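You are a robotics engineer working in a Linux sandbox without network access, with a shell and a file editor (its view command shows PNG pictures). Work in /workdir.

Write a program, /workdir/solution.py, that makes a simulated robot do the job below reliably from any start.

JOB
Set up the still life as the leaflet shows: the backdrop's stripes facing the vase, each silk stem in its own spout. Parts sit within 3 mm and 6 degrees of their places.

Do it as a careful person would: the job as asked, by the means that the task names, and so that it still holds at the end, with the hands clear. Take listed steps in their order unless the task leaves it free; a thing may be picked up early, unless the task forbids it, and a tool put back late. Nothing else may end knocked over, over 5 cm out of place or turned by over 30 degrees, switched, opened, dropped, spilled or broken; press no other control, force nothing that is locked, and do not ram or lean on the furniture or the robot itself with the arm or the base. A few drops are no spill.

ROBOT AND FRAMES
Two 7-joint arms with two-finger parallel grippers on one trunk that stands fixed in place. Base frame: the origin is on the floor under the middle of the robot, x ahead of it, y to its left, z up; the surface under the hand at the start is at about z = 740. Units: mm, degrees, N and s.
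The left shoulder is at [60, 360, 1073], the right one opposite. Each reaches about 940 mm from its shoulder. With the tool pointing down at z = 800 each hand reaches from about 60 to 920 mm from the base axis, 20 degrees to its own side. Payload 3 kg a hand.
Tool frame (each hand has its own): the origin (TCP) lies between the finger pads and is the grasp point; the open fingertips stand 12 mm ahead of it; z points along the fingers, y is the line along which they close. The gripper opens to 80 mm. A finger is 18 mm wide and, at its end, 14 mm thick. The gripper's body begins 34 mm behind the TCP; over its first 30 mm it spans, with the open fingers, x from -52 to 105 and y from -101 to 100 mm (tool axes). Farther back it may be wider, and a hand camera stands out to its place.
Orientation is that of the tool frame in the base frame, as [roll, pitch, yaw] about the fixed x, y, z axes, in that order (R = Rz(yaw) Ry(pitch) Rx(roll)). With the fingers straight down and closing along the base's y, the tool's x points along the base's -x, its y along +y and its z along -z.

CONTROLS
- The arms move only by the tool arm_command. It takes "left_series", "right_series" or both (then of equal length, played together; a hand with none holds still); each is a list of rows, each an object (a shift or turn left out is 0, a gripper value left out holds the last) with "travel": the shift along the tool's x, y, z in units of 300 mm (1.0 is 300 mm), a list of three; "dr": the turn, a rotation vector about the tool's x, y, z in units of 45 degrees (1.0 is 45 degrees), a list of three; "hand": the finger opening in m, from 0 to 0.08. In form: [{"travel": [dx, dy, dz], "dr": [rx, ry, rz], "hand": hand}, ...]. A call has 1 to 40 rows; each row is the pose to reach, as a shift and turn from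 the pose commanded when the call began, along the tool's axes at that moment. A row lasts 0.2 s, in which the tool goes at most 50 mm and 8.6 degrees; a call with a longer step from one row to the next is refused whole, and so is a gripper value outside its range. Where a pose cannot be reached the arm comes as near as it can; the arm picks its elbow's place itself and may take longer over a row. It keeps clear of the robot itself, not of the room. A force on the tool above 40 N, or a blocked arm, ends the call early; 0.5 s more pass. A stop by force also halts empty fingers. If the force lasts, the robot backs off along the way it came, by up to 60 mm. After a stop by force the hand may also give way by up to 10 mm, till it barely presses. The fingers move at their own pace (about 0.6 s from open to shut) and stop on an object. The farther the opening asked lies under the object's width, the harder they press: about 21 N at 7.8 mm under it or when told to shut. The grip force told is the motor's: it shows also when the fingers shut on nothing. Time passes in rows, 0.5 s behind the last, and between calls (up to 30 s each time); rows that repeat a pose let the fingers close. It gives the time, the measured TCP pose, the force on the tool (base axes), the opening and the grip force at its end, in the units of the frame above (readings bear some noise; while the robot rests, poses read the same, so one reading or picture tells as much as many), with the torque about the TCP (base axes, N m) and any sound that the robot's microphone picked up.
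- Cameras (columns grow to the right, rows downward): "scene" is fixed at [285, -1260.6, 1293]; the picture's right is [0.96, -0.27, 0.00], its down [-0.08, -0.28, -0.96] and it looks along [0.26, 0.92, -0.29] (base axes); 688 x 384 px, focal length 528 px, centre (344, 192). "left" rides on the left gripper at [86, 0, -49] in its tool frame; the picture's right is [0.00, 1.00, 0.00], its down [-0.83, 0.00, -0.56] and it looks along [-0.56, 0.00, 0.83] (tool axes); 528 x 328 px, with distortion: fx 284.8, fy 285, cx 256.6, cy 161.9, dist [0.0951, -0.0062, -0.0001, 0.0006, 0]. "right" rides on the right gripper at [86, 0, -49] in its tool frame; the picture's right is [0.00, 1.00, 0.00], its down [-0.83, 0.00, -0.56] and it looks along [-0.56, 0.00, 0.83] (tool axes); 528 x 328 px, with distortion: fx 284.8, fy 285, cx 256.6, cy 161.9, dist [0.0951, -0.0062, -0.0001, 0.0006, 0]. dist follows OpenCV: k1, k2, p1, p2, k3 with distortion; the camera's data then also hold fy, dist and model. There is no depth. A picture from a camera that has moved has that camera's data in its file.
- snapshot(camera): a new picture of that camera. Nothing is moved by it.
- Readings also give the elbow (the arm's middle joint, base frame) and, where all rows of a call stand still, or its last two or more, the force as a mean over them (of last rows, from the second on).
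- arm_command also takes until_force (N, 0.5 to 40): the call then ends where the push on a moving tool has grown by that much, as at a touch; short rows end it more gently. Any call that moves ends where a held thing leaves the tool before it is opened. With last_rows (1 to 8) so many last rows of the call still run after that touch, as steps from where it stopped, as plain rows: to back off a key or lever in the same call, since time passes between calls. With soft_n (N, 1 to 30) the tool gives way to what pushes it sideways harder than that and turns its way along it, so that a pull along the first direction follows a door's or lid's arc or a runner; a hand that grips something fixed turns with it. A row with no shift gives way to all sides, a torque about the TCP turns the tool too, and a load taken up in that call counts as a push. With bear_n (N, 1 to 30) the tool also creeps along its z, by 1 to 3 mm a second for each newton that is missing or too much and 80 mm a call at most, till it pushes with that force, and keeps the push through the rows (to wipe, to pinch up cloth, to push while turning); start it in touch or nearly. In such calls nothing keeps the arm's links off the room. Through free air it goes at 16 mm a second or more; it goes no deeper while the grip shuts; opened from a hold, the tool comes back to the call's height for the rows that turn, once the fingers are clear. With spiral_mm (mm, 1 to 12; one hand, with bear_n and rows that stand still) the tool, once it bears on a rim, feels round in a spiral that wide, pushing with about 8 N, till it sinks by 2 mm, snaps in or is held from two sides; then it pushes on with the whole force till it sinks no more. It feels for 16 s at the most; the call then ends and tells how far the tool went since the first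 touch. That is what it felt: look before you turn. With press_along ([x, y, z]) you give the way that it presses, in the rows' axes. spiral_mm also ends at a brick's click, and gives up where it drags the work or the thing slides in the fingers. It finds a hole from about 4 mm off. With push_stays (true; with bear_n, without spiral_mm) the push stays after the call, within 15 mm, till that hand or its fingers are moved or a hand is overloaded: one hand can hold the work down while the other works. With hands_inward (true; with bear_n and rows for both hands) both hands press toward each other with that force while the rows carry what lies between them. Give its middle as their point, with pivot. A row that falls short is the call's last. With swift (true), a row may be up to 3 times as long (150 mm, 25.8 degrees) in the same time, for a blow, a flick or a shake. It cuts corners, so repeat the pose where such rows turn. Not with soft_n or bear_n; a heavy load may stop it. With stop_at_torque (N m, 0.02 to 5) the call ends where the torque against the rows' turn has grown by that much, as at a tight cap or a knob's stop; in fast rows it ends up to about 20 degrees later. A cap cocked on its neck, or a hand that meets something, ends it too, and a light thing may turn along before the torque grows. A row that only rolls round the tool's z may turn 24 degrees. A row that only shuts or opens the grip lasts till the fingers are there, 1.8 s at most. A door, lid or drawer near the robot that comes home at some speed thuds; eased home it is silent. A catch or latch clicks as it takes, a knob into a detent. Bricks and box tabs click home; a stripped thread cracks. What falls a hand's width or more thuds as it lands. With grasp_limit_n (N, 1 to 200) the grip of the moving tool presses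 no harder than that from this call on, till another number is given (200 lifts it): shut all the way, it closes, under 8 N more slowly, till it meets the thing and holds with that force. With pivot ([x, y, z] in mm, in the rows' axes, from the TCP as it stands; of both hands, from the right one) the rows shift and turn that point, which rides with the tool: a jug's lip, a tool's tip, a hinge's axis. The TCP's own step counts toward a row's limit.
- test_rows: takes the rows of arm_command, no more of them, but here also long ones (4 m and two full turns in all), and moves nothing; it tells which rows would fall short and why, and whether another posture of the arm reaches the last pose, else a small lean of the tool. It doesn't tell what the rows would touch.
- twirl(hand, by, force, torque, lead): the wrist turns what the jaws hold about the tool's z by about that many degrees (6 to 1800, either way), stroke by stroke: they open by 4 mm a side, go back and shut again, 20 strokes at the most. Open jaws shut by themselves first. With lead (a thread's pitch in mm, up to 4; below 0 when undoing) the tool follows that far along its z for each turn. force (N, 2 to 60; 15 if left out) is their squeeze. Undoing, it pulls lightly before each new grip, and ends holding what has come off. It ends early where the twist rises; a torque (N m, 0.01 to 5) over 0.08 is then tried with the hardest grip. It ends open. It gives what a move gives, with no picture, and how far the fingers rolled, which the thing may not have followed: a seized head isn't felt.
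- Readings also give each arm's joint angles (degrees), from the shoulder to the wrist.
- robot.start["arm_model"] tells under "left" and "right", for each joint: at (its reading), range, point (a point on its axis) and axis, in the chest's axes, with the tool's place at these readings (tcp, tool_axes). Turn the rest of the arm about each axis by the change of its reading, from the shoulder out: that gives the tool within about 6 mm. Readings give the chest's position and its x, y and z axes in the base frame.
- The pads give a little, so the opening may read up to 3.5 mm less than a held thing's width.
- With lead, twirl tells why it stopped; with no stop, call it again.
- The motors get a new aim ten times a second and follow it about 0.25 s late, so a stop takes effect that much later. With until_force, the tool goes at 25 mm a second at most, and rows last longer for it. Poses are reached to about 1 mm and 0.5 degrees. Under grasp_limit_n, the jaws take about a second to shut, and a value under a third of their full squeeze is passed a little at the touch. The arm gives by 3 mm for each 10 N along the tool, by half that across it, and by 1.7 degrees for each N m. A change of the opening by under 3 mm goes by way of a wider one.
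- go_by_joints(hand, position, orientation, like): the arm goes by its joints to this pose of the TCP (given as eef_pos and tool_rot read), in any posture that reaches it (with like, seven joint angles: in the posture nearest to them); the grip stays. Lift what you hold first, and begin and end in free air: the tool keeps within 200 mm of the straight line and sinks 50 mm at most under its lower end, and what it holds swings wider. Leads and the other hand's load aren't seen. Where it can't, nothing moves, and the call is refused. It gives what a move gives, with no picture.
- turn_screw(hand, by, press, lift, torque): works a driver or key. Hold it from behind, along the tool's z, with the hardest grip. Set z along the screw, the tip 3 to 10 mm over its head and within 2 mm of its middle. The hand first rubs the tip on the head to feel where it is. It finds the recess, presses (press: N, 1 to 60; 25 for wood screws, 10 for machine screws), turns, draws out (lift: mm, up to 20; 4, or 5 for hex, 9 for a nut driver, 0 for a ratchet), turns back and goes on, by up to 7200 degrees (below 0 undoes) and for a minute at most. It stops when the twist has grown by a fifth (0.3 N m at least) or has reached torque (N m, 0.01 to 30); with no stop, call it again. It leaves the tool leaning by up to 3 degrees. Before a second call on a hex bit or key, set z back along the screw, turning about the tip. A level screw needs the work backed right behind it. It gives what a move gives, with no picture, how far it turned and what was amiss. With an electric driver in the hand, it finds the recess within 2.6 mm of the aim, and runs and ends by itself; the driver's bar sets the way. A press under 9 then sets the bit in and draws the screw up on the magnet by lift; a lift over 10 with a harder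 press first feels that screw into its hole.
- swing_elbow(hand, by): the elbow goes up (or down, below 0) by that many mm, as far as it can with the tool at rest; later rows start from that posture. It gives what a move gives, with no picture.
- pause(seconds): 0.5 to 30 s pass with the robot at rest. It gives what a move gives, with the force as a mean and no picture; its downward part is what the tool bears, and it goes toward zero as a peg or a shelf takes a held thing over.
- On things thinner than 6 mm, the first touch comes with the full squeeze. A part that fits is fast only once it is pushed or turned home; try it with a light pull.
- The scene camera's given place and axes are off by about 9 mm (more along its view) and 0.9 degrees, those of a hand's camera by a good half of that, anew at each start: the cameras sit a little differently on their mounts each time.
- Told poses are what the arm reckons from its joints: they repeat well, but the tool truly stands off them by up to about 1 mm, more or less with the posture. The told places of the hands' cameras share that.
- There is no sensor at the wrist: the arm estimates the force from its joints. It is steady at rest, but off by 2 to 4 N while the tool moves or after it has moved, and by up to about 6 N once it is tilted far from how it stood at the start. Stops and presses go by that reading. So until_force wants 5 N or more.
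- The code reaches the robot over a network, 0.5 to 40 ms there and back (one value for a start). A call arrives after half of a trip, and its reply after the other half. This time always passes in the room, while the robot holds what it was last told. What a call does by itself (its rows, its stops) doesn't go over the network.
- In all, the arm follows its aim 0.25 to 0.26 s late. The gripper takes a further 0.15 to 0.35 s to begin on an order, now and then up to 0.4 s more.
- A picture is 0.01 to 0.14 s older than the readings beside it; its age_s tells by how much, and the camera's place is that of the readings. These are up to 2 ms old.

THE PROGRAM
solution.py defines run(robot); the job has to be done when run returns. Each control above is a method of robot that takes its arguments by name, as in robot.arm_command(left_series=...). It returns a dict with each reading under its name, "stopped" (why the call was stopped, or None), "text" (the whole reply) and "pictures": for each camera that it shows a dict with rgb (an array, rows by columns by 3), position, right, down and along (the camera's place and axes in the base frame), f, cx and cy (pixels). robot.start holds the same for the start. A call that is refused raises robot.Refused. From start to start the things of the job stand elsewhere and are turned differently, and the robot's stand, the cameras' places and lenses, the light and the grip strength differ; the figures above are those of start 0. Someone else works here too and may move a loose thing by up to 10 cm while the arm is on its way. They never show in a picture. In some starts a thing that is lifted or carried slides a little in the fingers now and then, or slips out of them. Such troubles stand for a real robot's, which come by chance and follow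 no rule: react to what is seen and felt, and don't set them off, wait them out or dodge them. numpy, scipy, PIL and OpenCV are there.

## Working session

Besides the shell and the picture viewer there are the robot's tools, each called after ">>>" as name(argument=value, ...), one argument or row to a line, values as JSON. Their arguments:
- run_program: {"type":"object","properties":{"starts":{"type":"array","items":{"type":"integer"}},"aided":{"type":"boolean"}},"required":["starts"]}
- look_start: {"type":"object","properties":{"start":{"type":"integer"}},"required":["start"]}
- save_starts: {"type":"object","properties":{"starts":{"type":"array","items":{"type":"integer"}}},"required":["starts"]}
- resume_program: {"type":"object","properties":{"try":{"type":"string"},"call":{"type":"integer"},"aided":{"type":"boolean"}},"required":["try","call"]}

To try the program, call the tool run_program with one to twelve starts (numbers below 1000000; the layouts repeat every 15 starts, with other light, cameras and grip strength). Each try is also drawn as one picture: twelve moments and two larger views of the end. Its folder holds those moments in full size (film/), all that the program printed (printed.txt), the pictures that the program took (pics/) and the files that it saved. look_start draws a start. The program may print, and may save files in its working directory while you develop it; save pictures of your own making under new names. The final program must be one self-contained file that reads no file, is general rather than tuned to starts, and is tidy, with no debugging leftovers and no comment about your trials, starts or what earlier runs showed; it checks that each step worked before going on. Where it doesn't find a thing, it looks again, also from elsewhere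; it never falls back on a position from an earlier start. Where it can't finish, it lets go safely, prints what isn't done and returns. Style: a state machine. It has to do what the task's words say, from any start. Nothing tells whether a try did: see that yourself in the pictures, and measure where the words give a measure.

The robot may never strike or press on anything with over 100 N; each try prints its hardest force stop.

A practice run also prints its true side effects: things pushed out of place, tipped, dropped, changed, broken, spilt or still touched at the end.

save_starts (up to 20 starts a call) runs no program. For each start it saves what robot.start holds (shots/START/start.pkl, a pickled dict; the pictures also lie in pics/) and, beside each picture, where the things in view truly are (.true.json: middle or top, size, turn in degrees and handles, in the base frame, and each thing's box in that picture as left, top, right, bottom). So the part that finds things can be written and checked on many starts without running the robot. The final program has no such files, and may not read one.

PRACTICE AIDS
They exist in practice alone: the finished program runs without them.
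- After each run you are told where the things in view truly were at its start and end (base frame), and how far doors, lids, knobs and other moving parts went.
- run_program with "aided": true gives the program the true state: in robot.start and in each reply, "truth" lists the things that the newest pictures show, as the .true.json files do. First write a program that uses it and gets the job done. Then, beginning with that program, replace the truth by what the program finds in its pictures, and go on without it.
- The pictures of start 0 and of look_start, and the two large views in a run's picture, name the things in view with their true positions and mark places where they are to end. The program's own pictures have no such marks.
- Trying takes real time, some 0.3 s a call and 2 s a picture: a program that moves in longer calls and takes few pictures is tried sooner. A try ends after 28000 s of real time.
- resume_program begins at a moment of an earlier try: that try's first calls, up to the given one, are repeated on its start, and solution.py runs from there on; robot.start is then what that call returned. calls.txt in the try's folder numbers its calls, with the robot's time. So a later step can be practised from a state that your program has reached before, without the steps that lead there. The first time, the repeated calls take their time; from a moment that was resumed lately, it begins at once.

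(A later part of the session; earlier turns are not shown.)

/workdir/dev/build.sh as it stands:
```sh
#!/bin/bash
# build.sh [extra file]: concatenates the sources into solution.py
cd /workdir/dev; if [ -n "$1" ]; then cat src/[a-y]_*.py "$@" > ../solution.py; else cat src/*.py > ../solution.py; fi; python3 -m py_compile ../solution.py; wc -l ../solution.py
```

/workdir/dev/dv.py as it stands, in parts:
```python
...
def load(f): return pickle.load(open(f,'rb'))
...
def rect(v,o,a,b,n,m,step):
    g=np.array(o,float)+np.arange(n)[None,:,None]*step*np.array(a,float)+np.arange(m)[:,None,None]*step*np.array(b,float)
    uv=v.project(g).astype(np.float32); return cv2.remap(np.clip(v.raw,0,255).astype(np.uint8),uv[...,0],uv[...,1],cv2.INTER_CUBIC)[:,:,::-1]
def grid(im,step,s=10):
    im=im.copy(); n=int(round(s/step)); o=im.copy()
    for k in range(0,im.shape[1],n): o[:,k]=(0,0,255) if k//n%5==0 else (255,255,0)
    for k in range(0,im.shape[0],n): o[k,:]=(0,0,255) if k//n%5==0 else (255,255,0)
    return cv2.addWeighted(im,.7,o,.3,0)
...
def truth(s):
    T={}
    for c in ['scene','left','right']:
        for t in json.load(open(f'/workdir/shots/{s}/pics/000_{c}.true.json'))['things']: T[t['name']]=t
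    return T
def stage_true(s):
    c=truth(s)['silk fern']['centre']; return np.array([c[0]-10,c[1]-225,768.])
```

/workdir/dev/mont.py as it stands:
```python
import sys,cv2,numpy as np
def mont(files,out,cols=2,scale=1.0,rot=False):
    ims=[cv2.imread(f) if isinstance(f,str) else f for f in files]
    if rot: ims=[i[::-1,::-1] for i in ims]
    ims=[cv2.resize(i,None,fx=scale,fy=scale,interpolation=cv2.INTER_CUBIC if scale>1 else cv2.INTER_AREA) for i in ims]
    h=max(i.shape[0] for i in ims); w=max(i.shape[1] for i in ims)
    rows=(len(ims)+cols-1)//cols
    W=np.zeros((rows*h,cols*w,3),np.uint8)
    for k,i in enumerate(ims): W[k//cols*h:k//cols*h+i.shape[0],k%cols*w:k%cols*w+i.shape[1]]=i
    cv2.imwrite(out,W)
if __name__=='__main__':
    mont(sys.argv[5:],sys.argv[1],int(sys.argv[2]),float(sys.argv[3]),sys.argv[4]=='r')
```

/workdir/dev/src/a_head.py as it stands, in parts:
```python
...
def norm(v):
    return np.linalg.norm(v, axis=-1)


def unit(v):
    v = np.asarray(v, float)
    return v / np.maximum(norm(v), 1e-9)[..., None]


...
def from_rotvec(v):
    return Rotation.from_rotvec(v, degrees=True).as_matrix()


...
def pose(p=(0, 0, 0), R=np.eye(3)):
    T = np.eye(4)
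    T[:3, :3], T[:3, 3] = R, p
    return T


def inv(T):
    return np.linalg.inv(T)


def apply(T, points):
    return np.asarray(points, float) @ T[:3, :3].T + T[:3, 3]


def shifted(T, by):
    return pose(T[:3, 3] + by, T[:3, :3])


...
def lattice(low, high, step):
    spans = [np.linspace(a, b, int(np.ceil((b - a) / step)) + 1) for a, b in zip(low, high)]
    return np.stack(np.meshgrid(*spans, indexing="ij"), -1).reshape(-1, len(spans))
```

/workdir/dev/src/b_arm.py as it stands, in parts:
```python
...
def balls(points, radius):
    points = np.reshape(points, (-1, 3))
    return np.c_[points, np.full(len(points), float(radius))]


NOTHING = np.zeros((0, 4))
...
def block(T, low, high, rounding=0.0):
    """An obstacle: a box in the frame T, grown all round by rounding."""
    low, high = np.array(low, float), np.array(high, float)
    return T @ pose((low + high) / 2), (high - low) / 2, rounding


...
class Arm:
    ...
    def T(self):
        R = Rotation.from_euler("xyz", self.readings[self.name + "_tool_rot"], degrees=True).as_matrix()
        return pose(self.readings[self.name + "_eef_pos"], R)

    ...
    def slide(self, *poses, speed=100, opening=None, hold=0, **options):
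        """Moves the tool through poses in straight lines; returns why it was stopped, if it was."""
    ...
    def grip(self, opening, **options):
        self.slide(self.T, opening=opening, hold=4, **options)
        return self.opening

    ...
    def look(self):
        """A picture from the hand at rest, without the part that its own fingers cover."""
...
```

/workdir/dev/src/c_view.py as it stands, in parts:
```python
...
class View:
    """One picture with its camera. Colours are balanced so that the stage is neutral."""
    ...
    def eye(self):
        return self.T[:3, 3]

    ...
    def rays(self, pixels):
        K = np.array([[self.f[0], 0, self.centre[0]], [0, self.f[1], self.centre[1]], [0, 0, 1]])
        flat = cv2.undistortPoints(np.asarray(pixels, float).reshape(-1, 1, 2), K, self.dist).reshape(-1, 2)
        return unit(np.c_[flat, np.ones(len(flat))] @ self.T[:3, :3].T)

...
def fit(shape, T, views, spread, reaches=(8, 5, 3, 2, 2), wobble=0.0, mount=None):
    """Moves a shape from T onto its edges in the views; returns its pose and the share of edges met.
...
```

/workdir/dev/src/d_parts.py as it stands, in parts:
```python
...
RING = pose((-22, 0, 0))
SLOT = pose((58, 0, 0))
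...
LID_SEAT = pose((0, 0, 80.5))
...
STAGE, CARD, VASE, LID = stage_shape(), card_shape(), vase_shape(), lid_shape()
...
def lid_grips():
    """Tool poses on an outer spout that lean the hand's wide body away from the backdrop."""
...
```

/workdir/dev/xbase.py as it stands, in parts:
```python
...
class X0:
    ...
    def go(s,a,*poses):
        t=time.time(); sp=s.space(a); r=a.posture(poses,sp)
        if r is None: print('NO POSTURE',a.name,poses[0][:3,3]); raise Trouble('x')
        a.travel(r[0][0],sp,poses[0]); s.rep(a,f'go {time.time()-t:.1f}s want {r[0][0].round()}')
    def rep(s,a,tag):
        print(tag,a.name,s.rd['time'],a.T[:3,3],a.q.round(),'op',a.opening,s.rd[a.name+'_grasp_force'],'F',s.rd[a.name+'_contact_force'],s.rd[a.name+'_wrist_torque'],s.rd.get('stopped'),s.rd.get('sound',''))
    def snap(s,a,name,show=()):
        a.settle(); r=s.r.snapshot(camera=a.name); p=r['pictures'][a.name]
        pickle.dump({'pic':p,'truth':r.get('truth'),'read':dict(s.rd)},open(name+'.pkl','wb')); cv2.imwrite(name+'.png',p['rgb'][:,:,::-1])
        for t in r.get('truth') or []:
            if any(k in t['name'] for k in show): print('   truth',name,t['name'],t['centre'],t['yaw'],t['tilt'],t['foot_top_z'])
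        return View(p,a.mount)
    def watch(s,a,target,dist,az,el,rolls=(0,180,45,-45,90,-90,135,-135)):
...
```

>>> resume_program(
  try="006_start0",
  call=66,
  aided=true,
)

```text
start 0: the program ran to its end; ended at 145 s after 35 calls; force stops 0; side effects: sl lid is still touched; picture: runs/007_start0/film.png
truly, at the start (base frame, mm): striped backdrop middle [605.0, 315.0, 877.0], turned 0.0 degrees; flat vase middle [483.0, -76.0, 796.0], turned 133.0 degrees; five spout lid middle [530.0, -335.0, 776.0], turned -21.0 degrees; silk fern middle [665.0, 200.0, 835.0], turned -90.0 degrees; silk daisy middle [433.0, 67.0, 754.0], turned 86.0 degrees; silk rose middle [449.0, 132.0, 759.0], turned 4.0 degrees; silk poppy middle [823.0, 124.0, 753.0], turned 149.0 degrees; silk leaf sprig middle [544.0, 200.0, 834.0], turned -90.0 degrees; still life stage middle [655.0, -25.0, 771.0], turned -90.0 degrees; flower leaflet middle [952.0, -270.0, 873.0], turned -89.0 degrees
truly, at the end (base frame, mm): five spout lid middle [530.0, -335.0, 836.0], turned -21.0 degrees; silk fern middle [665.0, 200.0, 835.0], turned -90.0 degrees; silk daisy middle [433.0, 67.0, 754.0], turned 86.0 degrees; silk rose middle [448.0, 132.0, 759.0], turned 4.0 degrees; silk poppy middle [823.0, 124.0, 753.0], turned 149.0 degrees; silk leaf sprig middle [544.0, 200.0, 834.0], turned -90.0 degrees; still life board middle [605.0, -25.0, 766.0], turned -90.0 degrees; still life stage middle [655.0, -25.0, 771.0], turned -90.0 degrees; flower leaflet middle [952.0, -270.0, 873.0], turned -89.0 degrees
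2.0, -26.0, 812.0] 91.0 0 [768.0, 856.0]
go 2.5s want [ -4.   2.  -2. 147.  42.  37.  -2.] right 125.0 [ 500.2 -366.5  893.9] [ -0.   2.  -5. 147.  42.  37.  -2.] op 19.9 0.0 F [-0.7, 0.8, 0.5] [-0.24, 0.13, -0.04] None 
   truth lid_0 five spout lid [530.0, -335.0, 776.0] -21.0 0 [752.0, 800.0]
go 1.6s want [ 21.  13.  -3. 132. -30.  56.  55.] right 128.5 [ 516.8 -272.   882.1] [ 20.  13.  -2. 132. -31.  56.  55.] op 19.9 0.1 F [-1.7, 0.3, 2.0] [0.01, -0.18, 0.04] None 
   truth lid_1 five spout lid [530.0, -335.0, 776.0] -21.0 0 [752.0, 800.0]
[ 531.5  -334.81  753.38] [   0.14   -0.16 -111.33] 0.9592476489028213
0 6.251220703125 19.879059818686606 30.04373982064779 [ 0.35 -0.22 -0.91] [0.61 0.79 0.04]
0 6.251220703125 41.56391305820728 30.04373982064779 [ 0.35 -0.22 -0.91] [0.61 0.79 0.04]
1 6.251220703125 11.545803488822223 17.81427923697271 [ 0.35 -0.22 -0.91] [-0.61 -0.79 -0.04]
1 6.251220703125 50.58327344472999 17.81427923697271 [ 0.35 -0.22 -0.91] [-0.61 -0.79 -0.04]
2 6.251220703125 11.292370274547313 22.023133337780823 [ 0.35  0.22 -0.91] [ 0.61 -0.79  0.04]
2 6.251220703125 67.73249355770336 22.023133337780823 [ 0.35  0.22 -0.91] [ 0.61 -0.79  0.04]
3 6.251220703125 24.33350832344289 13.756015132563855 [ 0.35  0.22 -0.91] [-0.61  0.79 -0.04]
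3 6.251220703125 27.804918604014023 13.756015132563855 [ 0.35  0.22 -0.91] [-0.61  0.79 -0.04]
go 0.8s want [ 11.  28.  -6. 114. -11.  60.  73.] right 132.4 [ 590.5 -339.5  840.8] [ 12.  28.  -7. 114. -10.  60.  72.] op 19.9 0.2 F [-0.7, 1.0, 2.0] [-0.03, -0.02, 0.05] None 
at right 135.6 [ 573.6 -352.   795.8] [ 12.  31.  -8. 117. -11.  53.  73.] op 19.9 0.0 F [-2.1, 1.1, 3.3] [0.07, -0.26, 0.13] None 
   truth lid_3 five spout lid [530.0, -335.0, 776.0] -21.0 0 [752.0, 800.0]
grip right 137.5 [ 573.7 -352.   796. ] [ 12.  31.  -8. 117. -11.  53.  73.] op 12.6 21.5 F [-1.8, 0.9, 3.7] [0.11, -0.31, 0.1] None 
   truth lid_4 five spout lid [530.0, -335.0, 776.0] -21.0 1 [752.0, 801.0]
lift right 139.9 [ 573.5 -352.2  855.3] [ 12.  24.  -8. 118. -11.  60.  72.] op 12.6 20.9 F [-1.5, 0.2, 1.1] [-0.02, -0.25, 0.0] None 
   truth lid_5 five spout lid [530.0, -335.0, 836.0] -21.0 1 [811.0, 861.0]
in hand [-0.91 -0.54 -0.23] [-0.31  0.8   0.29] 0.7028985507246377
go 5.5s want [ 32.  23.  21. 122. -22.   7.  10.] left 143.8 [ 443.8 -184.4  942.1] [ 32.  23.  21. 122. -22.   6.  10.] op 29.7 0.1 F [-1.9, -1.1, 0.3] [0.02, -0.24, 0.17] None 
   truth lid_6 five spout lid [530.0, -335.0, 836.0] -21.0 1 [811.0, 861.0]
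```

```bash
cd /workdir; d=$(ls -d runs/*|tail -1); cat $d/printed.txt | cut -c1-200;  python3 dev/mont.py /tmp/m.png 3 1 r $d/vase_[12].png $d/lid_*.png
```

```text
in hand [-0.08  1.24 83.7 ] [ 0.31  0.73 -2.37] 0.60431654676259
go 2.9s want [-12. -47. -13. 142. -10.  84. -20.] left 108.1 [ 329.9  520.2 1180. ] [-12. -47. -14. 142. -10.  84. -20.] op 29.7 0.0 F [1.0, -0.1, 0.5] [0.03, 0.07, 0.05] None 
over right 111.2 [633.4 -24.7 863.3] [ 26.  35.   5. 101.  -4.  45.  33.] op 41.6 0.1 F [-0.8, 0.4, -1.6] [-0.07, -0.06, 0.01] None 
   truth vase_0 flat vase [633.0, -26.0, 824.0] 88.0 1 [779.0, 869.0]
z6 right 112.8 [633.5 -24.7 858.1] [ 26.  35.   5. 101.  -4.  44.  33.] op 41.6 0.0 F [-0.3, 1.0, -1.5] [-0.18, -0.02, -0.02] None 
z3 right 114.1 [632.  -25.  855.3] [ 26.  35.   5. 101.  -4.  43.  33.] op 42.0 0.1 F [-0.4, 1.7, -1.6] [-0.22, 0.08, 0.09] None 
z1 right 115.4 [633.1 -25.4 852.7] [ 25.  36.   5. 100.  -4.  44.  32.] op 42.0 0.0 F [-0.2, 1.5, -2.2] [-0.23, -0.09, 0.09] None 
z0 right 116.7 [633.1 -25.2 852.2] [ 26.  36.   5. 101.  -4.  43.  33.] op 42.0 0.1 F [-1.3, 0.7, -2.3] [-0.25, -0.14, 0.04] None 
z-1 right 118.0 [633.  -25.2 851.8] [ 26.  36.   5. 101.  -4.  44.  33.] op 42.0 0.0 F [-1.4, 0.9, -1.2] [-0.27, -0.12, 0.03] None 
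   truth vase_1 flat vase [633.0, -26.0, 812.0] 88.0 1 [768.0, 857.0]
rel right 120.0 [633.  -25.  851.7] [ 26.  36.   5. 101.  -4.  44.  33.] op 19.9 0.2 F [-1.6, 0.3, 0.0] [-0.15, -0.1, 0.04] None 
   truth vase_2 flat vase [632.0, -26.0, 812.0] 91.0 0 [768.0, 856.0]
go 2.5s want [ -4.   2.  -2. 147.  42.  37.  -2.] right 125.0 [ 500.2 -366.5  893.9] [ -0.   2.  -5. 147.  42.  37.  -2.] op 19.9 0.0 F [-0.7, 0.8, 0.5] [-0.24, 0.13, -0.04] None 
   truth lid_0 five spout lid [530.0, -335.0, 776.0] -21.0 0 [752.0, 800.0]
go 1.6s want [ 21.  13.  -3. 132. -30.  56.  55.] right 128.5 [ 516.8 -272.   882.1] [ 20.  13.  -2. 132. -31.  56.  55.] op 19.9 0.1 F [-1.7, 0.3, 2.0] [0.01, -0.18, 0.04] None 
   truth lid_1 five spout lid [530.0, -335.0, 776.0] -21.0 0 [752.0, 800.0]
[ 531.5  -334.81  753.38] [   0.14   -0.16 -111.33] 0.9592476489028213
0 6.251220703125 19.879059818686606 30.04373982064779 [ 0.35 -0.22 -0.91] [0.61 0.79 0.04]
0 6.251220703125 41.56391305820728 30.04373982064779 [ 0.35 -0.22 -0.91] [0.61 0.79 0.04]
1 6.251220703125 11.545803488822223 17.81427923697271 [ 0.35 -0.22 -0.91] [-0.61 -0.79 -0.04]
1 6.251220703125 50.58327344472999 17.81427923697271 [ 0.35 -0.22 -0.91] [-0.61 -0.79 -0.04]
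2 6.251220703125 11.292370274547313 22.023133337780823 [ 0.35  0.22 -0.91] [ 0.61 -0.79  0.04]
2 6.251220703125 67.73249355770336 22.023133337780823 [ 0.35  0.22 -0.91] [ 0.61 -0.79  0.04]
3 6.251220703125 24.33350832344289 13.756015132563855 [ 0.35  0.22 -0.91] [-0.61  0.79 -0.04]
3 6.251220703125 27.804918604014023 13.756015132563855 [ 0.35  0.22 -0.91] [-0.61  0.79 -0.04]
go 0.8s want [ 11.  28.  -6. 114. -11.  60.  73.] right 132.4 [ 590.5 -339.5  840.8] [ 12.  28.  -7. 114. -10.  60.  72.] op 19.9 0.2 F [-0.7, 1.0, 2.0] [-0.03, -0.02, 0.05] None 
at right 135.6 [ 573.6 -352.   795.8] [ 12.  31.  -8. 117. -11.  53.  73.] op 19.9 0.0 F [-2.1, 1.1, 3.3] [0.07, -0.26, 0.13] None 
   truth lid_3 five spout lid [530.0, -335.0, 776.0] -21.0 0 [752.0, 800.0]
grip right 137.5 [ 573.7 -352.   796. ] [ 12.  31.  -8. 117. -11.  53.  73.] op 12.6 21.5 F [-1.8, 0.9, 3.7] [0.11, -0.31, 0.1] None 
   truth lid_4 five spout lid [530.0, -335.0, 776.0] -21.0 1 [752.0, 801.0]
lift right 139.9 [ 573.5 -352.2  855.3] [ 12.  24.  -8. 118. -11.  60.  72.] op 12.6 20.9 F [-1.5, 0.2, 1.1] [-0.02, -0.25, 0.0] None 
   truth lid_5 five spout lid [530.0, -335.0, 836.0] -21.0 1 [811.0, 861.0]
in hand [-0.91 -0.54 -0.23] [-0.31  0.8   0.29] 0.7028985507246377
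go 5.5s want [ 32.  23.  21. 122. -22.   7.  10.] left 143.8 [ 443.8 -184.4  942.1] [ 32.  23.  21. 122. -22.   6.  10.] op 29.7 0.1 F [-1.9, -1.1, 0.3] [0.02, -0.24, 0.17] None 
   truth lid_6 five spout lid [530.0, -335.0, 836.0] -21.0 1 [811.0, 861.0]
```

View /tmp/m.png

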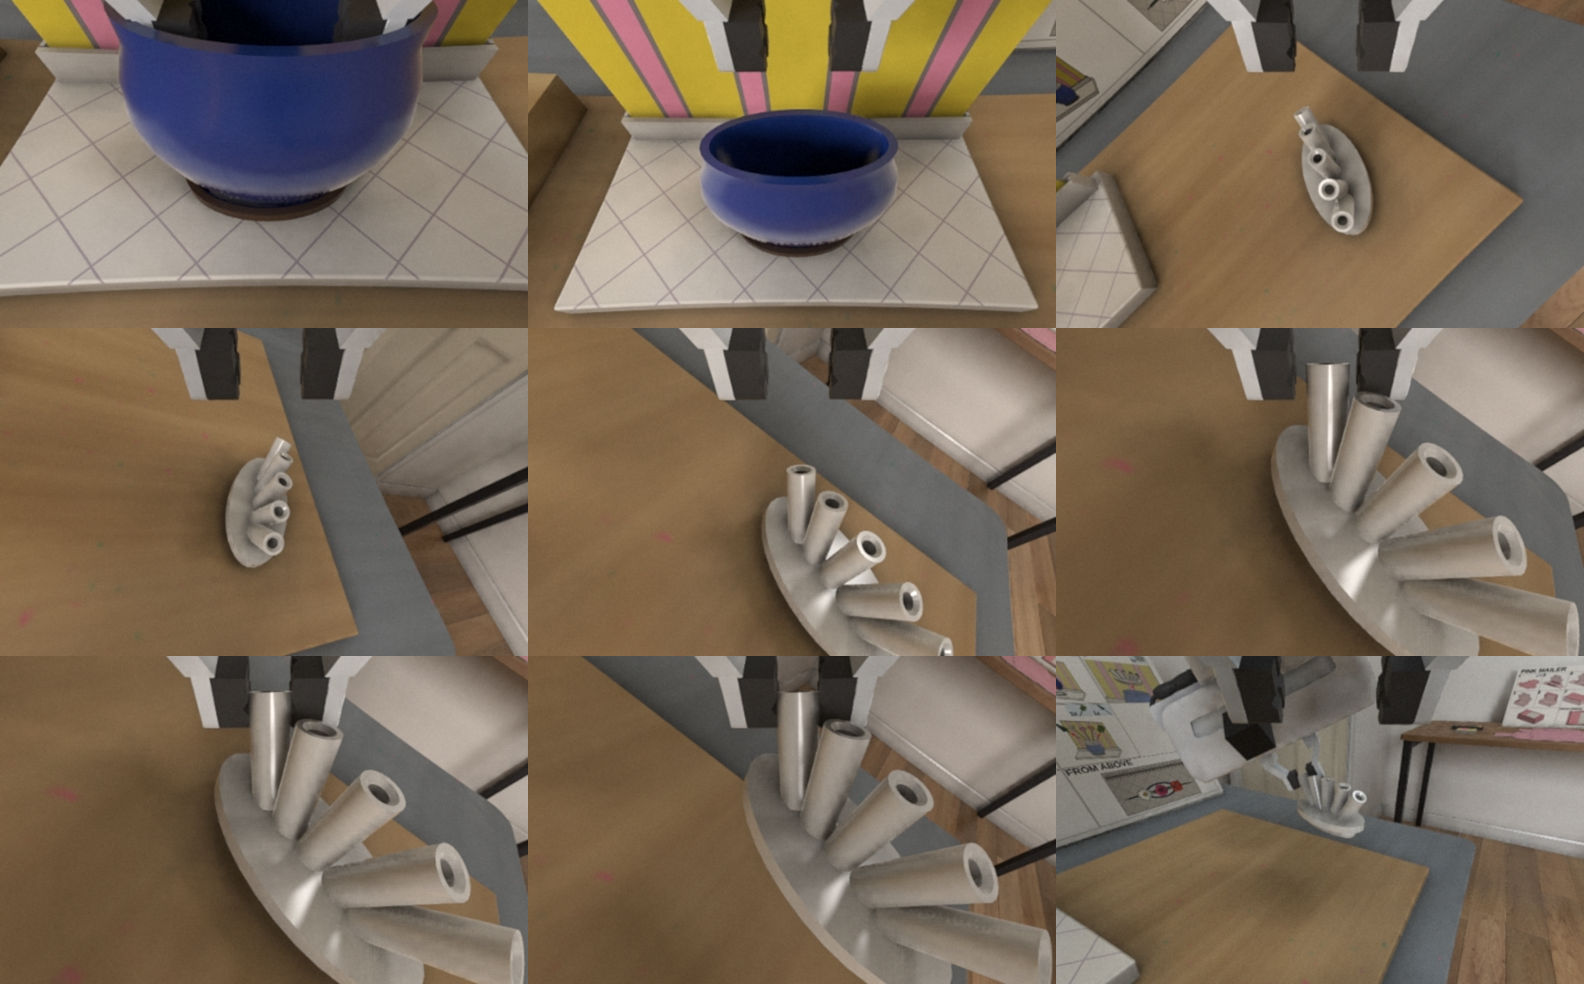

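```bash
cd /workdir/dev; tail -8 ../runs/007_start0/calls.txt; cat > x4.py <<'E'
def run(robot):
    x=X0(robot); L,R,S=x.L,x.R,x.S
    C1=S@SLOT; V1=S@RING
    x.extra['leaves']=block(S,(-120,200,0),(20,250,150))
    x.extra['card']=block(C1,(-14,-130,0),(8,130,250))
    x.extra['vase']=block(V1,(-10,-35,0),(10,35,70),19)
    g=lid_grips()[1]
    Dh,sh=fit(LID,R.T@inv(g),[R.look()],[3,3,3,6,6,6]); g=inv(Dh)@R.T
    R.load=balls(apply(inv(g),lattice((0,-35,20),(0,35,30),15)),22)
    D1=shifted(V1@LID_SEAT,(0,-.5,0))
    x.go(R,shifted(D1@g,(-25,0,50)),shifted(D1@g,25*Z),D1@g)
    R.slide(shifted(D1@g,(0,0,22)),speed=50,hold=3);x.rep(R,'over'); x.snap(R,'lid_0',['lid','vase'])
    x.watch(L,D1[:3,3],250,-45,15); x.snap(L,'lid_1',['lid','vase'])
    for z in (12,8,4,2,0,-1,-2,-3):
        R.slide(shifted(D1@g,z*Z),speed=20,hold=3); x.rep(R,f'z{z}')
        if x.rd['right_contact_force'][2]>5: break
    x.snap(L,'lid_2',['lid','vase'])
    R.grip(22); x.snap(L,'lid_3',['lid','vase']); R.load=NOTHING
    R.slide(shifted(R.T,-40*R.T[:3,2]),hold=3); x.snap(R,'lid_4',['lid','vase','backdrop'])
E
./build.sh xbase.py x4.py
```

```text
94 137.5 s snapshot
95 139.9 s arm_command
96 139.9 s snapshot
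97 139.9 s snapshot
98 142.6 s go_by_joints
99 143.8 s go_by_joints
100 144.8 s pause
101 144.8 s snapshot
810 ../solution.py
```

>>> resume_program(
  try="007_start0",
  call=97,
  aided=true,
)

```text
start 0: the program ran to its end; ended at 160 s after 19 calls; force stops 0; side effects: none; picture: runs/008_start0/film.png
truly, at the start (base frame, mm): striped backdrop middle [605.0, 315.0, 877.0], turned 0.0 degrees; flat vase middle [483.0, -76.0, 796.0], turned 133.0 degrees; five spout lid middle [530.0, -335.0, 776.0], turned -21.0 degrees; silk fern middle [665.0, 200.0, 835.0], turned -90.0 degrees; silk daisy middle [433.0, 67.0, 754.0], turned 86.0 degrees; silk rose middle [449.0, 132.0, 759.0], turned 4.0 degrees; silk poppy middle [823.0, 124.0, 753.0], turned 149.0 degrees; silk leaf sprig middle [544.0, 200.0, 834.0], turned -90.0 degrees; still life stage middle [655.0, -25.0, 771.0], turned -90.0 degrees; flower leaflet middle [952.0, -270.0, 873.0], turned -89.0 degrees
truly, at the end (base frame, mm): striped backdrop middle [707.0, -25.0, 893.0], turned -90.0 degrees; flat vase middle [632.0, -26.0, 812.0], turned 91.0 degrees; five spout lid middle [633.0, -27.0, 871.0], turned 90.0 degrees; silk fern middle [665.0, 200.0, 835.0], turned -90.0 degrees; silk daisy middle [433.0, 67.0, 754.0], turned 86.0 degrees; silk rose middle [449.0, 132.0, 759.0], turned 4.0 degrees; silk poppy middle [823.0, 124.0, 753.0], turned 149.0 degrees; silk leaf sprig middle [544.0, 200.0, 834.0], turned -90.0 degrees; still life board middle [605.0, -25.0, 766.0], turned -90.0 degrees; still life stage middle [655.0, -25.0, 771.0], turned -90.0 degrees
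go 7.3s want [ 35.  26.   5. 105. -37.  46.  13.] right 144.5 [608.8  19.9 940.6] [ 35.  26.   5. 105. -38.  46.  14.] op 12.6 20.9 F [-1.4, -0.4, -0.2] [0.08, 0.02, 0.06] None 
over right 146.4 [633.5  20.8 913.1] [ 34.  32.   4. 101. -38.  45.  13.] op 12.6 21.4 F [-2.0, -2.5, -0.1] [0.15, -0.06, 0.15] None 
   truth lid_0 flat vase [632.0, -26.0, 812.0] 91.0 0 [768.0, 856.0]
   truth lid_0 five spout lid [632.0, -27.0, 893.0] 90.0 1 [868.0, 918.0]
NO WATCH -45 15
   truth lid_1 flat vase [632.0, -26.0, 812.0] 91.0 0 [768.0, 856.0]
   truth lid_1 five spout lid [632.0, -27.0, 893.0] 90.0 1 [868.0, 918.0]
z12 right 148.2 [633.6  20.8 902.8] [ 34.  32.   4. 101. -38.  44.  13.] op 12.6 20.8 F [-1.3, -1.8, -0.4] [0.26, 0.02, 0.16] None 
z8 right 149.5 [633.3  19.9 899. ] [ 34.  33.   4. 101. -38.  43.  14.] op 12.6 21.3 F [-0.9, -1.4, -1.0] [0.03, 0.03, 0.06] None 
z4 right 151.0 [633.8  20.5 894.9] [ 34.  33.   4. 101. -38.  43.  14.] op 12.6 20.9 F [-0.9, -0.4, -1.1] [0.08, 0.0, 0.2] None 
z2 right 152.3 [633.5  20.7 893.7] [ 34.  33.   4. 101. -39.  43.  14.] op 12.6 20.1 F [-1.3, -0.2, -1.6] [0.0, -0.1, 0.07] None 
z0 right 153.7 [633.5  20.8 891.5] [ 34.  34.   3. 101. -39.  43.  14.] op 12.6 21.1 F [-2.2, 1.1, 1.2] [-0.05, -0.05, 0.01] None 
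z-1 right 155.0 [633.3  20.7 891.3] [ 34.  34.   3. 101. -39.  42.  14.] op 12.6 21.1 F [-2.5, 2.0, 2.9] [-0.03, -0.03, 0.01] None 
z-2 right 156.3 [633.9  20.7 891.1] [ 34.  34.   3. 100. -39.  43.  14.] op 12.6 20.9 F [-3.0, 1.5, 6.5] [-0.11, -0.13, 0.04] None 
   truth lid_2 flat vase [632.0, -26.0, 812.0] 91.0 0 [768.0, 856.0]
   truth lid_2 five spout lid [633.0, -27.0, 871.0] 90.0 0 [847.0, 895.0]
   truth lid_3 flat vase [632.0, -26.0, 812.0] 91.0 0 [768.0, 856.0]
   truth lid_3 five spout lid [633.0, -27.0, 871.0] 90.0 0 [847.0, 895.0]
   truth lid_4 striped backdrop [707.0, -25.0, 893.0] -90.0 3 [768.0, 1018.0]
   truth lid_4 flat vase [632.0, -26.0, 812.0] 91.0 0 [768.0, 856.0]
   truth lid_4 five spout lid [633.0, -27.0, 871.0] 90.0 0 [847.0, 895.0]
```

```bash
cd /workdir; d=$(ls -d runs/*|tail -1); tail -3 $d/calls.txt;  python3 dev/mont.py /tmp/m.png 3 1 r $d/lid_*.png
```

```text
114 158.7 s snapshot
115 160.2 s arm_command
116 160.2 s snapshot
```

View /tmp/m.png

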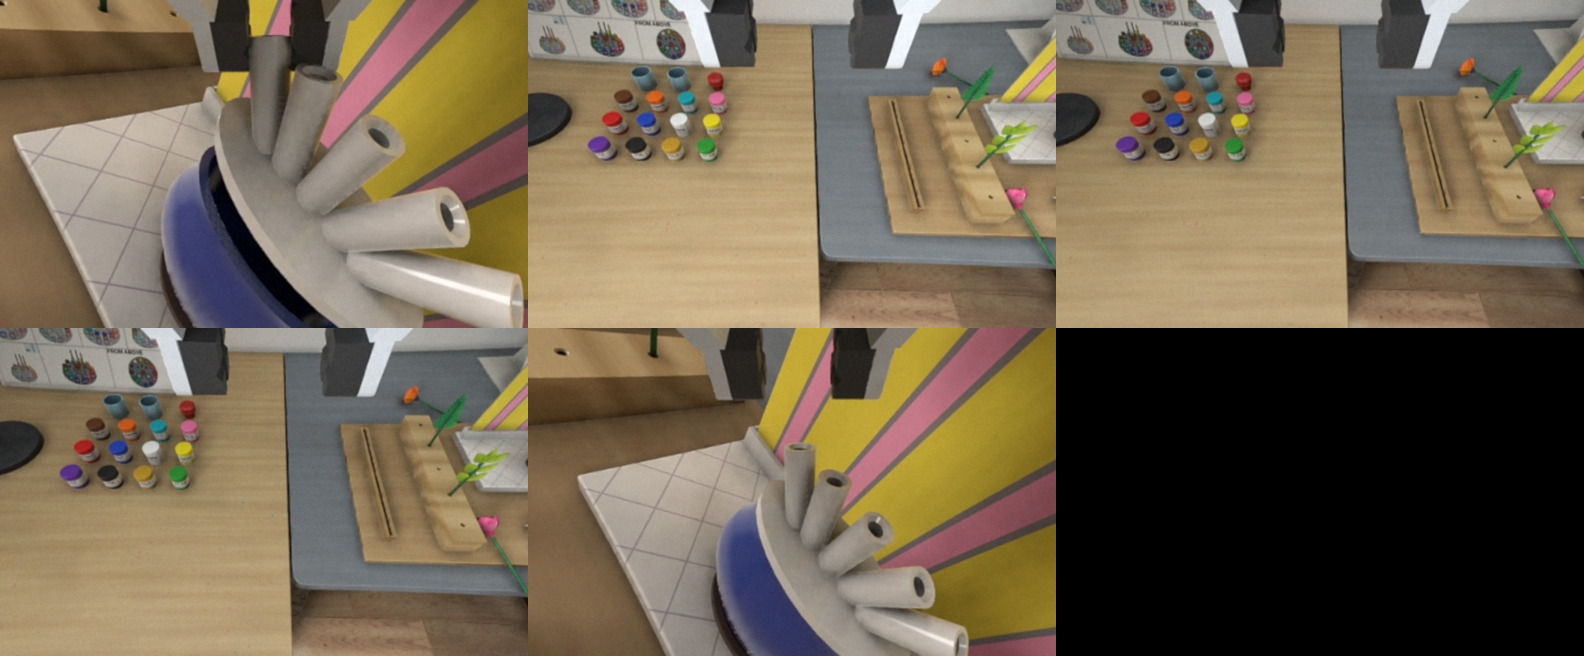

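```bash
cd /workdir
ls runs/003_start0/*.pkl runs/004_start0/*.pkl | xargs -n1 basename | tr '\n' ' '; python3 dev/mont.py /tmp/m.png 3 1 r runs/003_start0/{fl,pop,rack}_*.png;  cd dev; python3 - <<'E'
from dv import *
for s in range(15):
    t=truth(s); S=stage_true(s)
    print(s,S[:2],*[ (k[5:9],(np.array(t[k]['centre'])-S).astype(int).tolist(),t[k]['tilt']) for k in ('silk rose','silk daisy','silk poppy') if k in t], [((np.array(t[k]['centre'])-S)[:2],t[k]['yaw']) for k in ['flower leaflet'] if k in t])
E
```

```text
fl_0.pkl fl_1.pkl fl_2.pkl lid_0.pkl lid_1.pkl lid_2.pkl lid_3.pkl lid_4.pkl lid_5.pkl lid_6.pkl pop_0.pkl pop_1.pkl rack_0.pkl rack_1.pkl rack_2.pkl ring_0.pkl ring_1.pkl slot_0.pkl slot_1.pkl slot_2.pkl slot_3.pkl stage_0.pkl stage_1.pkl stage_2.pkl vase_0.pkl vase_1.pkl vase_2.pkl vase_3.pkl vase_4.pkl hand_0.pkl hand_1.pkl hand_2.pkl hand_3.pkl hand_4.pkl hand_5.pkl hand_6.pkl sl_0.pkl sl_1.pkl sl_2.pkl sl_3.pkl sl_4.pkl sr_0.pkl sr_1.pkl sr_2.pkl sr_3.pkl sr_4.pkl sr_5.pkl 0 [655. -25.] ('rose', [-206, 157, -9], 76) ('dais', [-222, 92, -14], 73) ('popp', [168, 149, -15], 82) [(array([ 297., -245.]), -89.0)]
1 [655. -75.] ('rose', [-181, 162, -9], 88) ('dais', [-203, 120, -7], 79) ('popp', [-49, -14, 10], 81) [(array([ 314., -259.]), -92.0)]
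2 [755.  25.] ('rose', [-168, -21, -3], 82) ('dais', [-186, 152, -9], 86) ('popp', [-168, 49, -10], 88) []
3 [655.  25.] ('rose', [128, 184, -11], 76) ('dais', [-223, 148, -14], 73) ('popp', [-45, 263, -2], 82) []
4 [655.  75.] ('rose', [-181, 124, -9], 88) ('dais', [31, 422, -15], 82) ('popp', [100, 292, -9], 78) [(array([ 243., -264.]), -91.0)]
5 [705. -75.] ('rose', [-124, 75, -3], 82) ('dais', [-218, 81, -9], 77) ('popp', [143, 53, -9], 77) []
6 [605.  75.] ('rose', [42, 296, 51], 174) ('dais', [-208, 22, -9], 77) ('popp', [-217, 68, -9], 78) [(array([ 276., -251.]), -91.0)]
7 [655.  25.] ('rose', [-126, 106, -3], 82) ('dais', [-134, 293, 58], 179) ('popp', [164, 136, -15], 82) []
8 [ 655. -125.] ('rose', [174, 283, -17], 81) ('dais', [-230, 99, -15], 72) ('popp', [-127, -17, 4], 89) []
9 [755. -75.] ('rose', [132, 156, -10], 87) ('dais', [-200, 23, -6], 79) ('popp', [-179, 132, -6], 81) []
10 [ 655. -125.] ('rose', [-128, 142, 51], 174) ('dais', [-160, -71, -3], 82) ('popp', [-114, 1, -4], 83) []
11 [705.  25.] ('rose', [-143, 161, -3], 82) ('dais', [-208, 254, -9], 77) ('popp', [123, 185, -9], 77) []
12 [755.  25.] ('rose', [-179, 124, -9], 88) ('dais', [76, 258, -9], 87) ('popp', [-63, 375, 47], 10) []
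13 [705. -25.] ('rose', [-185, 138, -10], 88) ('dais', [-144, -8, -3], 82) ('popp', [-44, 413, -15], 82) []
14 [655.  25.] ('rose', [146, 83, -16], 82) ('dais', [-127, -13, -3], 82) ('popp', [-119, 92, -4], 83) []
```

View /tmp/m.png

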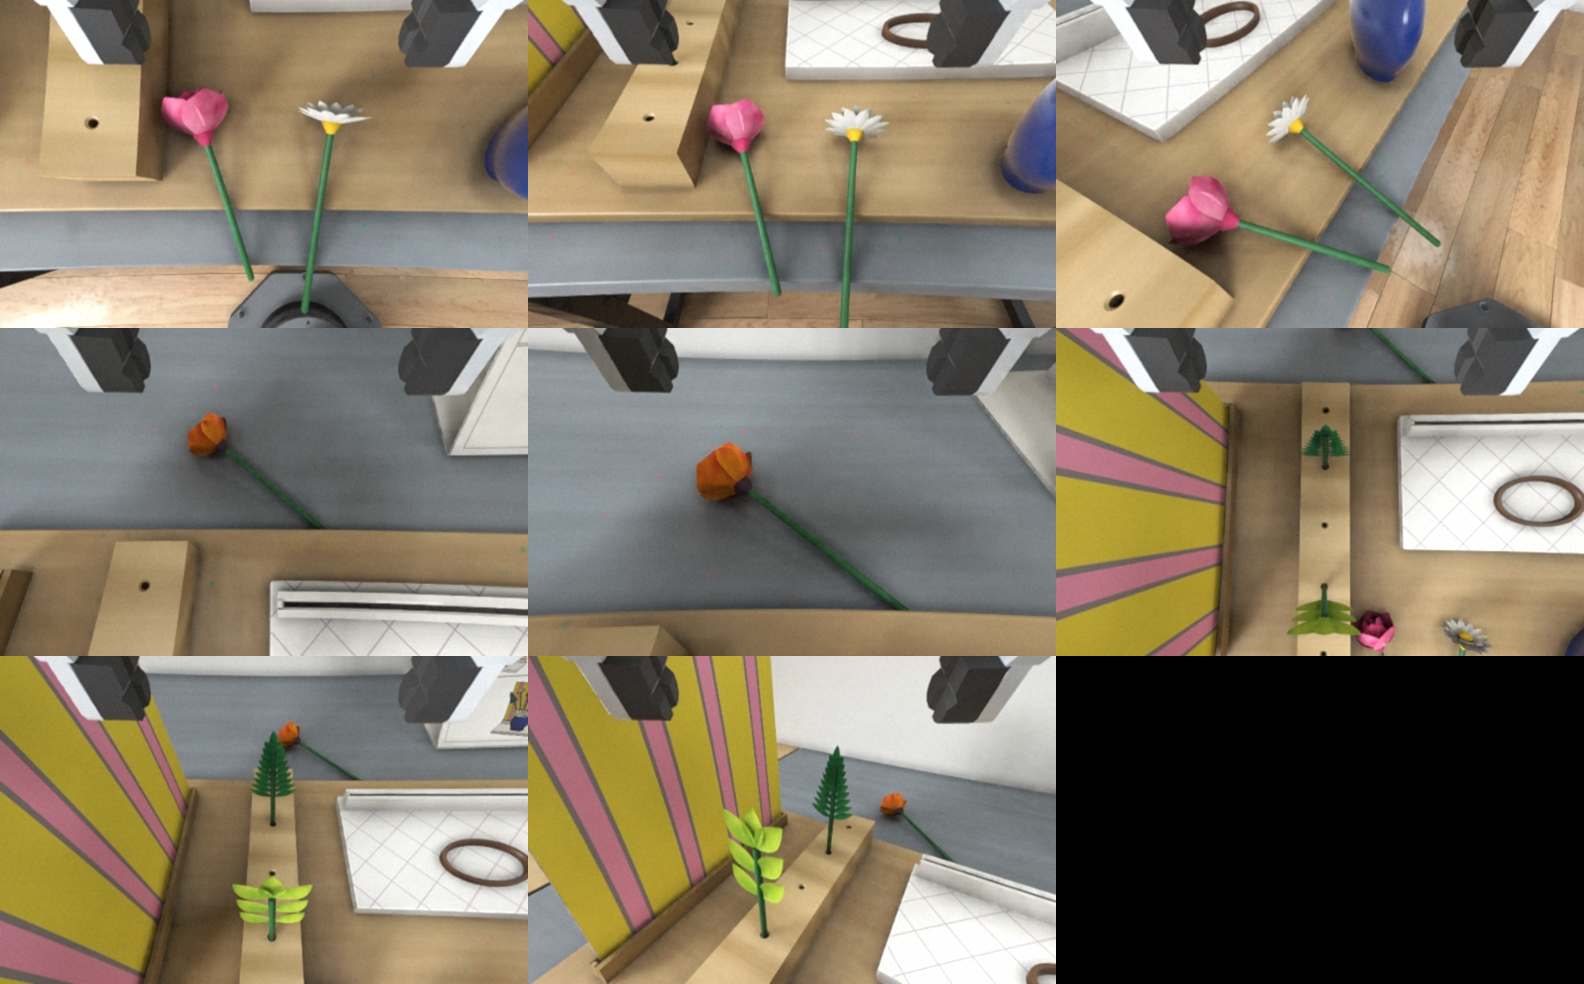

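```bash
cd /workdir/dev; cat > t6.py <<'E'
from dv import *
RM=pose([-0.2,2.27,2.44],from_rotvec([0.22,0.18,0.24])); LM=pose([1.25,2.06,5.95],from_rotvec([0,-.16,-.29]))
def V(f):
    d=load(f); p=d['pic']; r=d['read']
    pos=np.array(p['position']); h='left' if norm(pos-r['left_eef_pos'])<norm(pos-r['right_eef_pos']) else 'right'
    return View(p,LM if h=='left' else RM)
def tri(vs,pxs):
    A=np.zeros((3,3));b=np.zeros(3)
    for v,p in zip(vs,pxs):
        d=v.rays([p])[0]; M=np.eye(3)-np.outer(d,d); A+=M; b+=M@v.eye
    return np.linalg.solve(A,b)
R=lambda x,y,c=0,r=0:(527-(x-528*c),327-(y-328*r))
if __name__=='__main__':
  vs=[V(f'../runs/003_start0/fl_{k}.pkl') for k in range(3)]
  rt=tri(vs,[R(251,279),R(777,294,1),R(1389,270,2)]); rh=tri(vs,[R(208,146),R(744,152,1),R(1238,225,2)])
  dt=tri(vs[::2],[R(305,313),R(1439,245,2)]); dh=tri(vs,[R(330,135),R(854,142,1),R(1302,131,2)])
  print(rt,rh,norm(rh-rt),dt,dh,norm(dh-dt))
  ims=[]
  for t,h in((rt,rh),(dt,dh)):
    for v in vs:
        d=unit(h-t); n=unit(np.cross(d,h-v.eye))
        ims.append(grid(rect(v,t-10*d-30*n,d,n,680,240,.25),.25))
  mont(ims,'/tmp/m.png',2)
E
python3 t6.py
```

```text
[386.13 112.74 743.56] [477.87 141.76 764.68] 98.51572437665546 [361.19  74.   732.2 ] [483.88  60.19 771.  ] 129.4114956376298
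```

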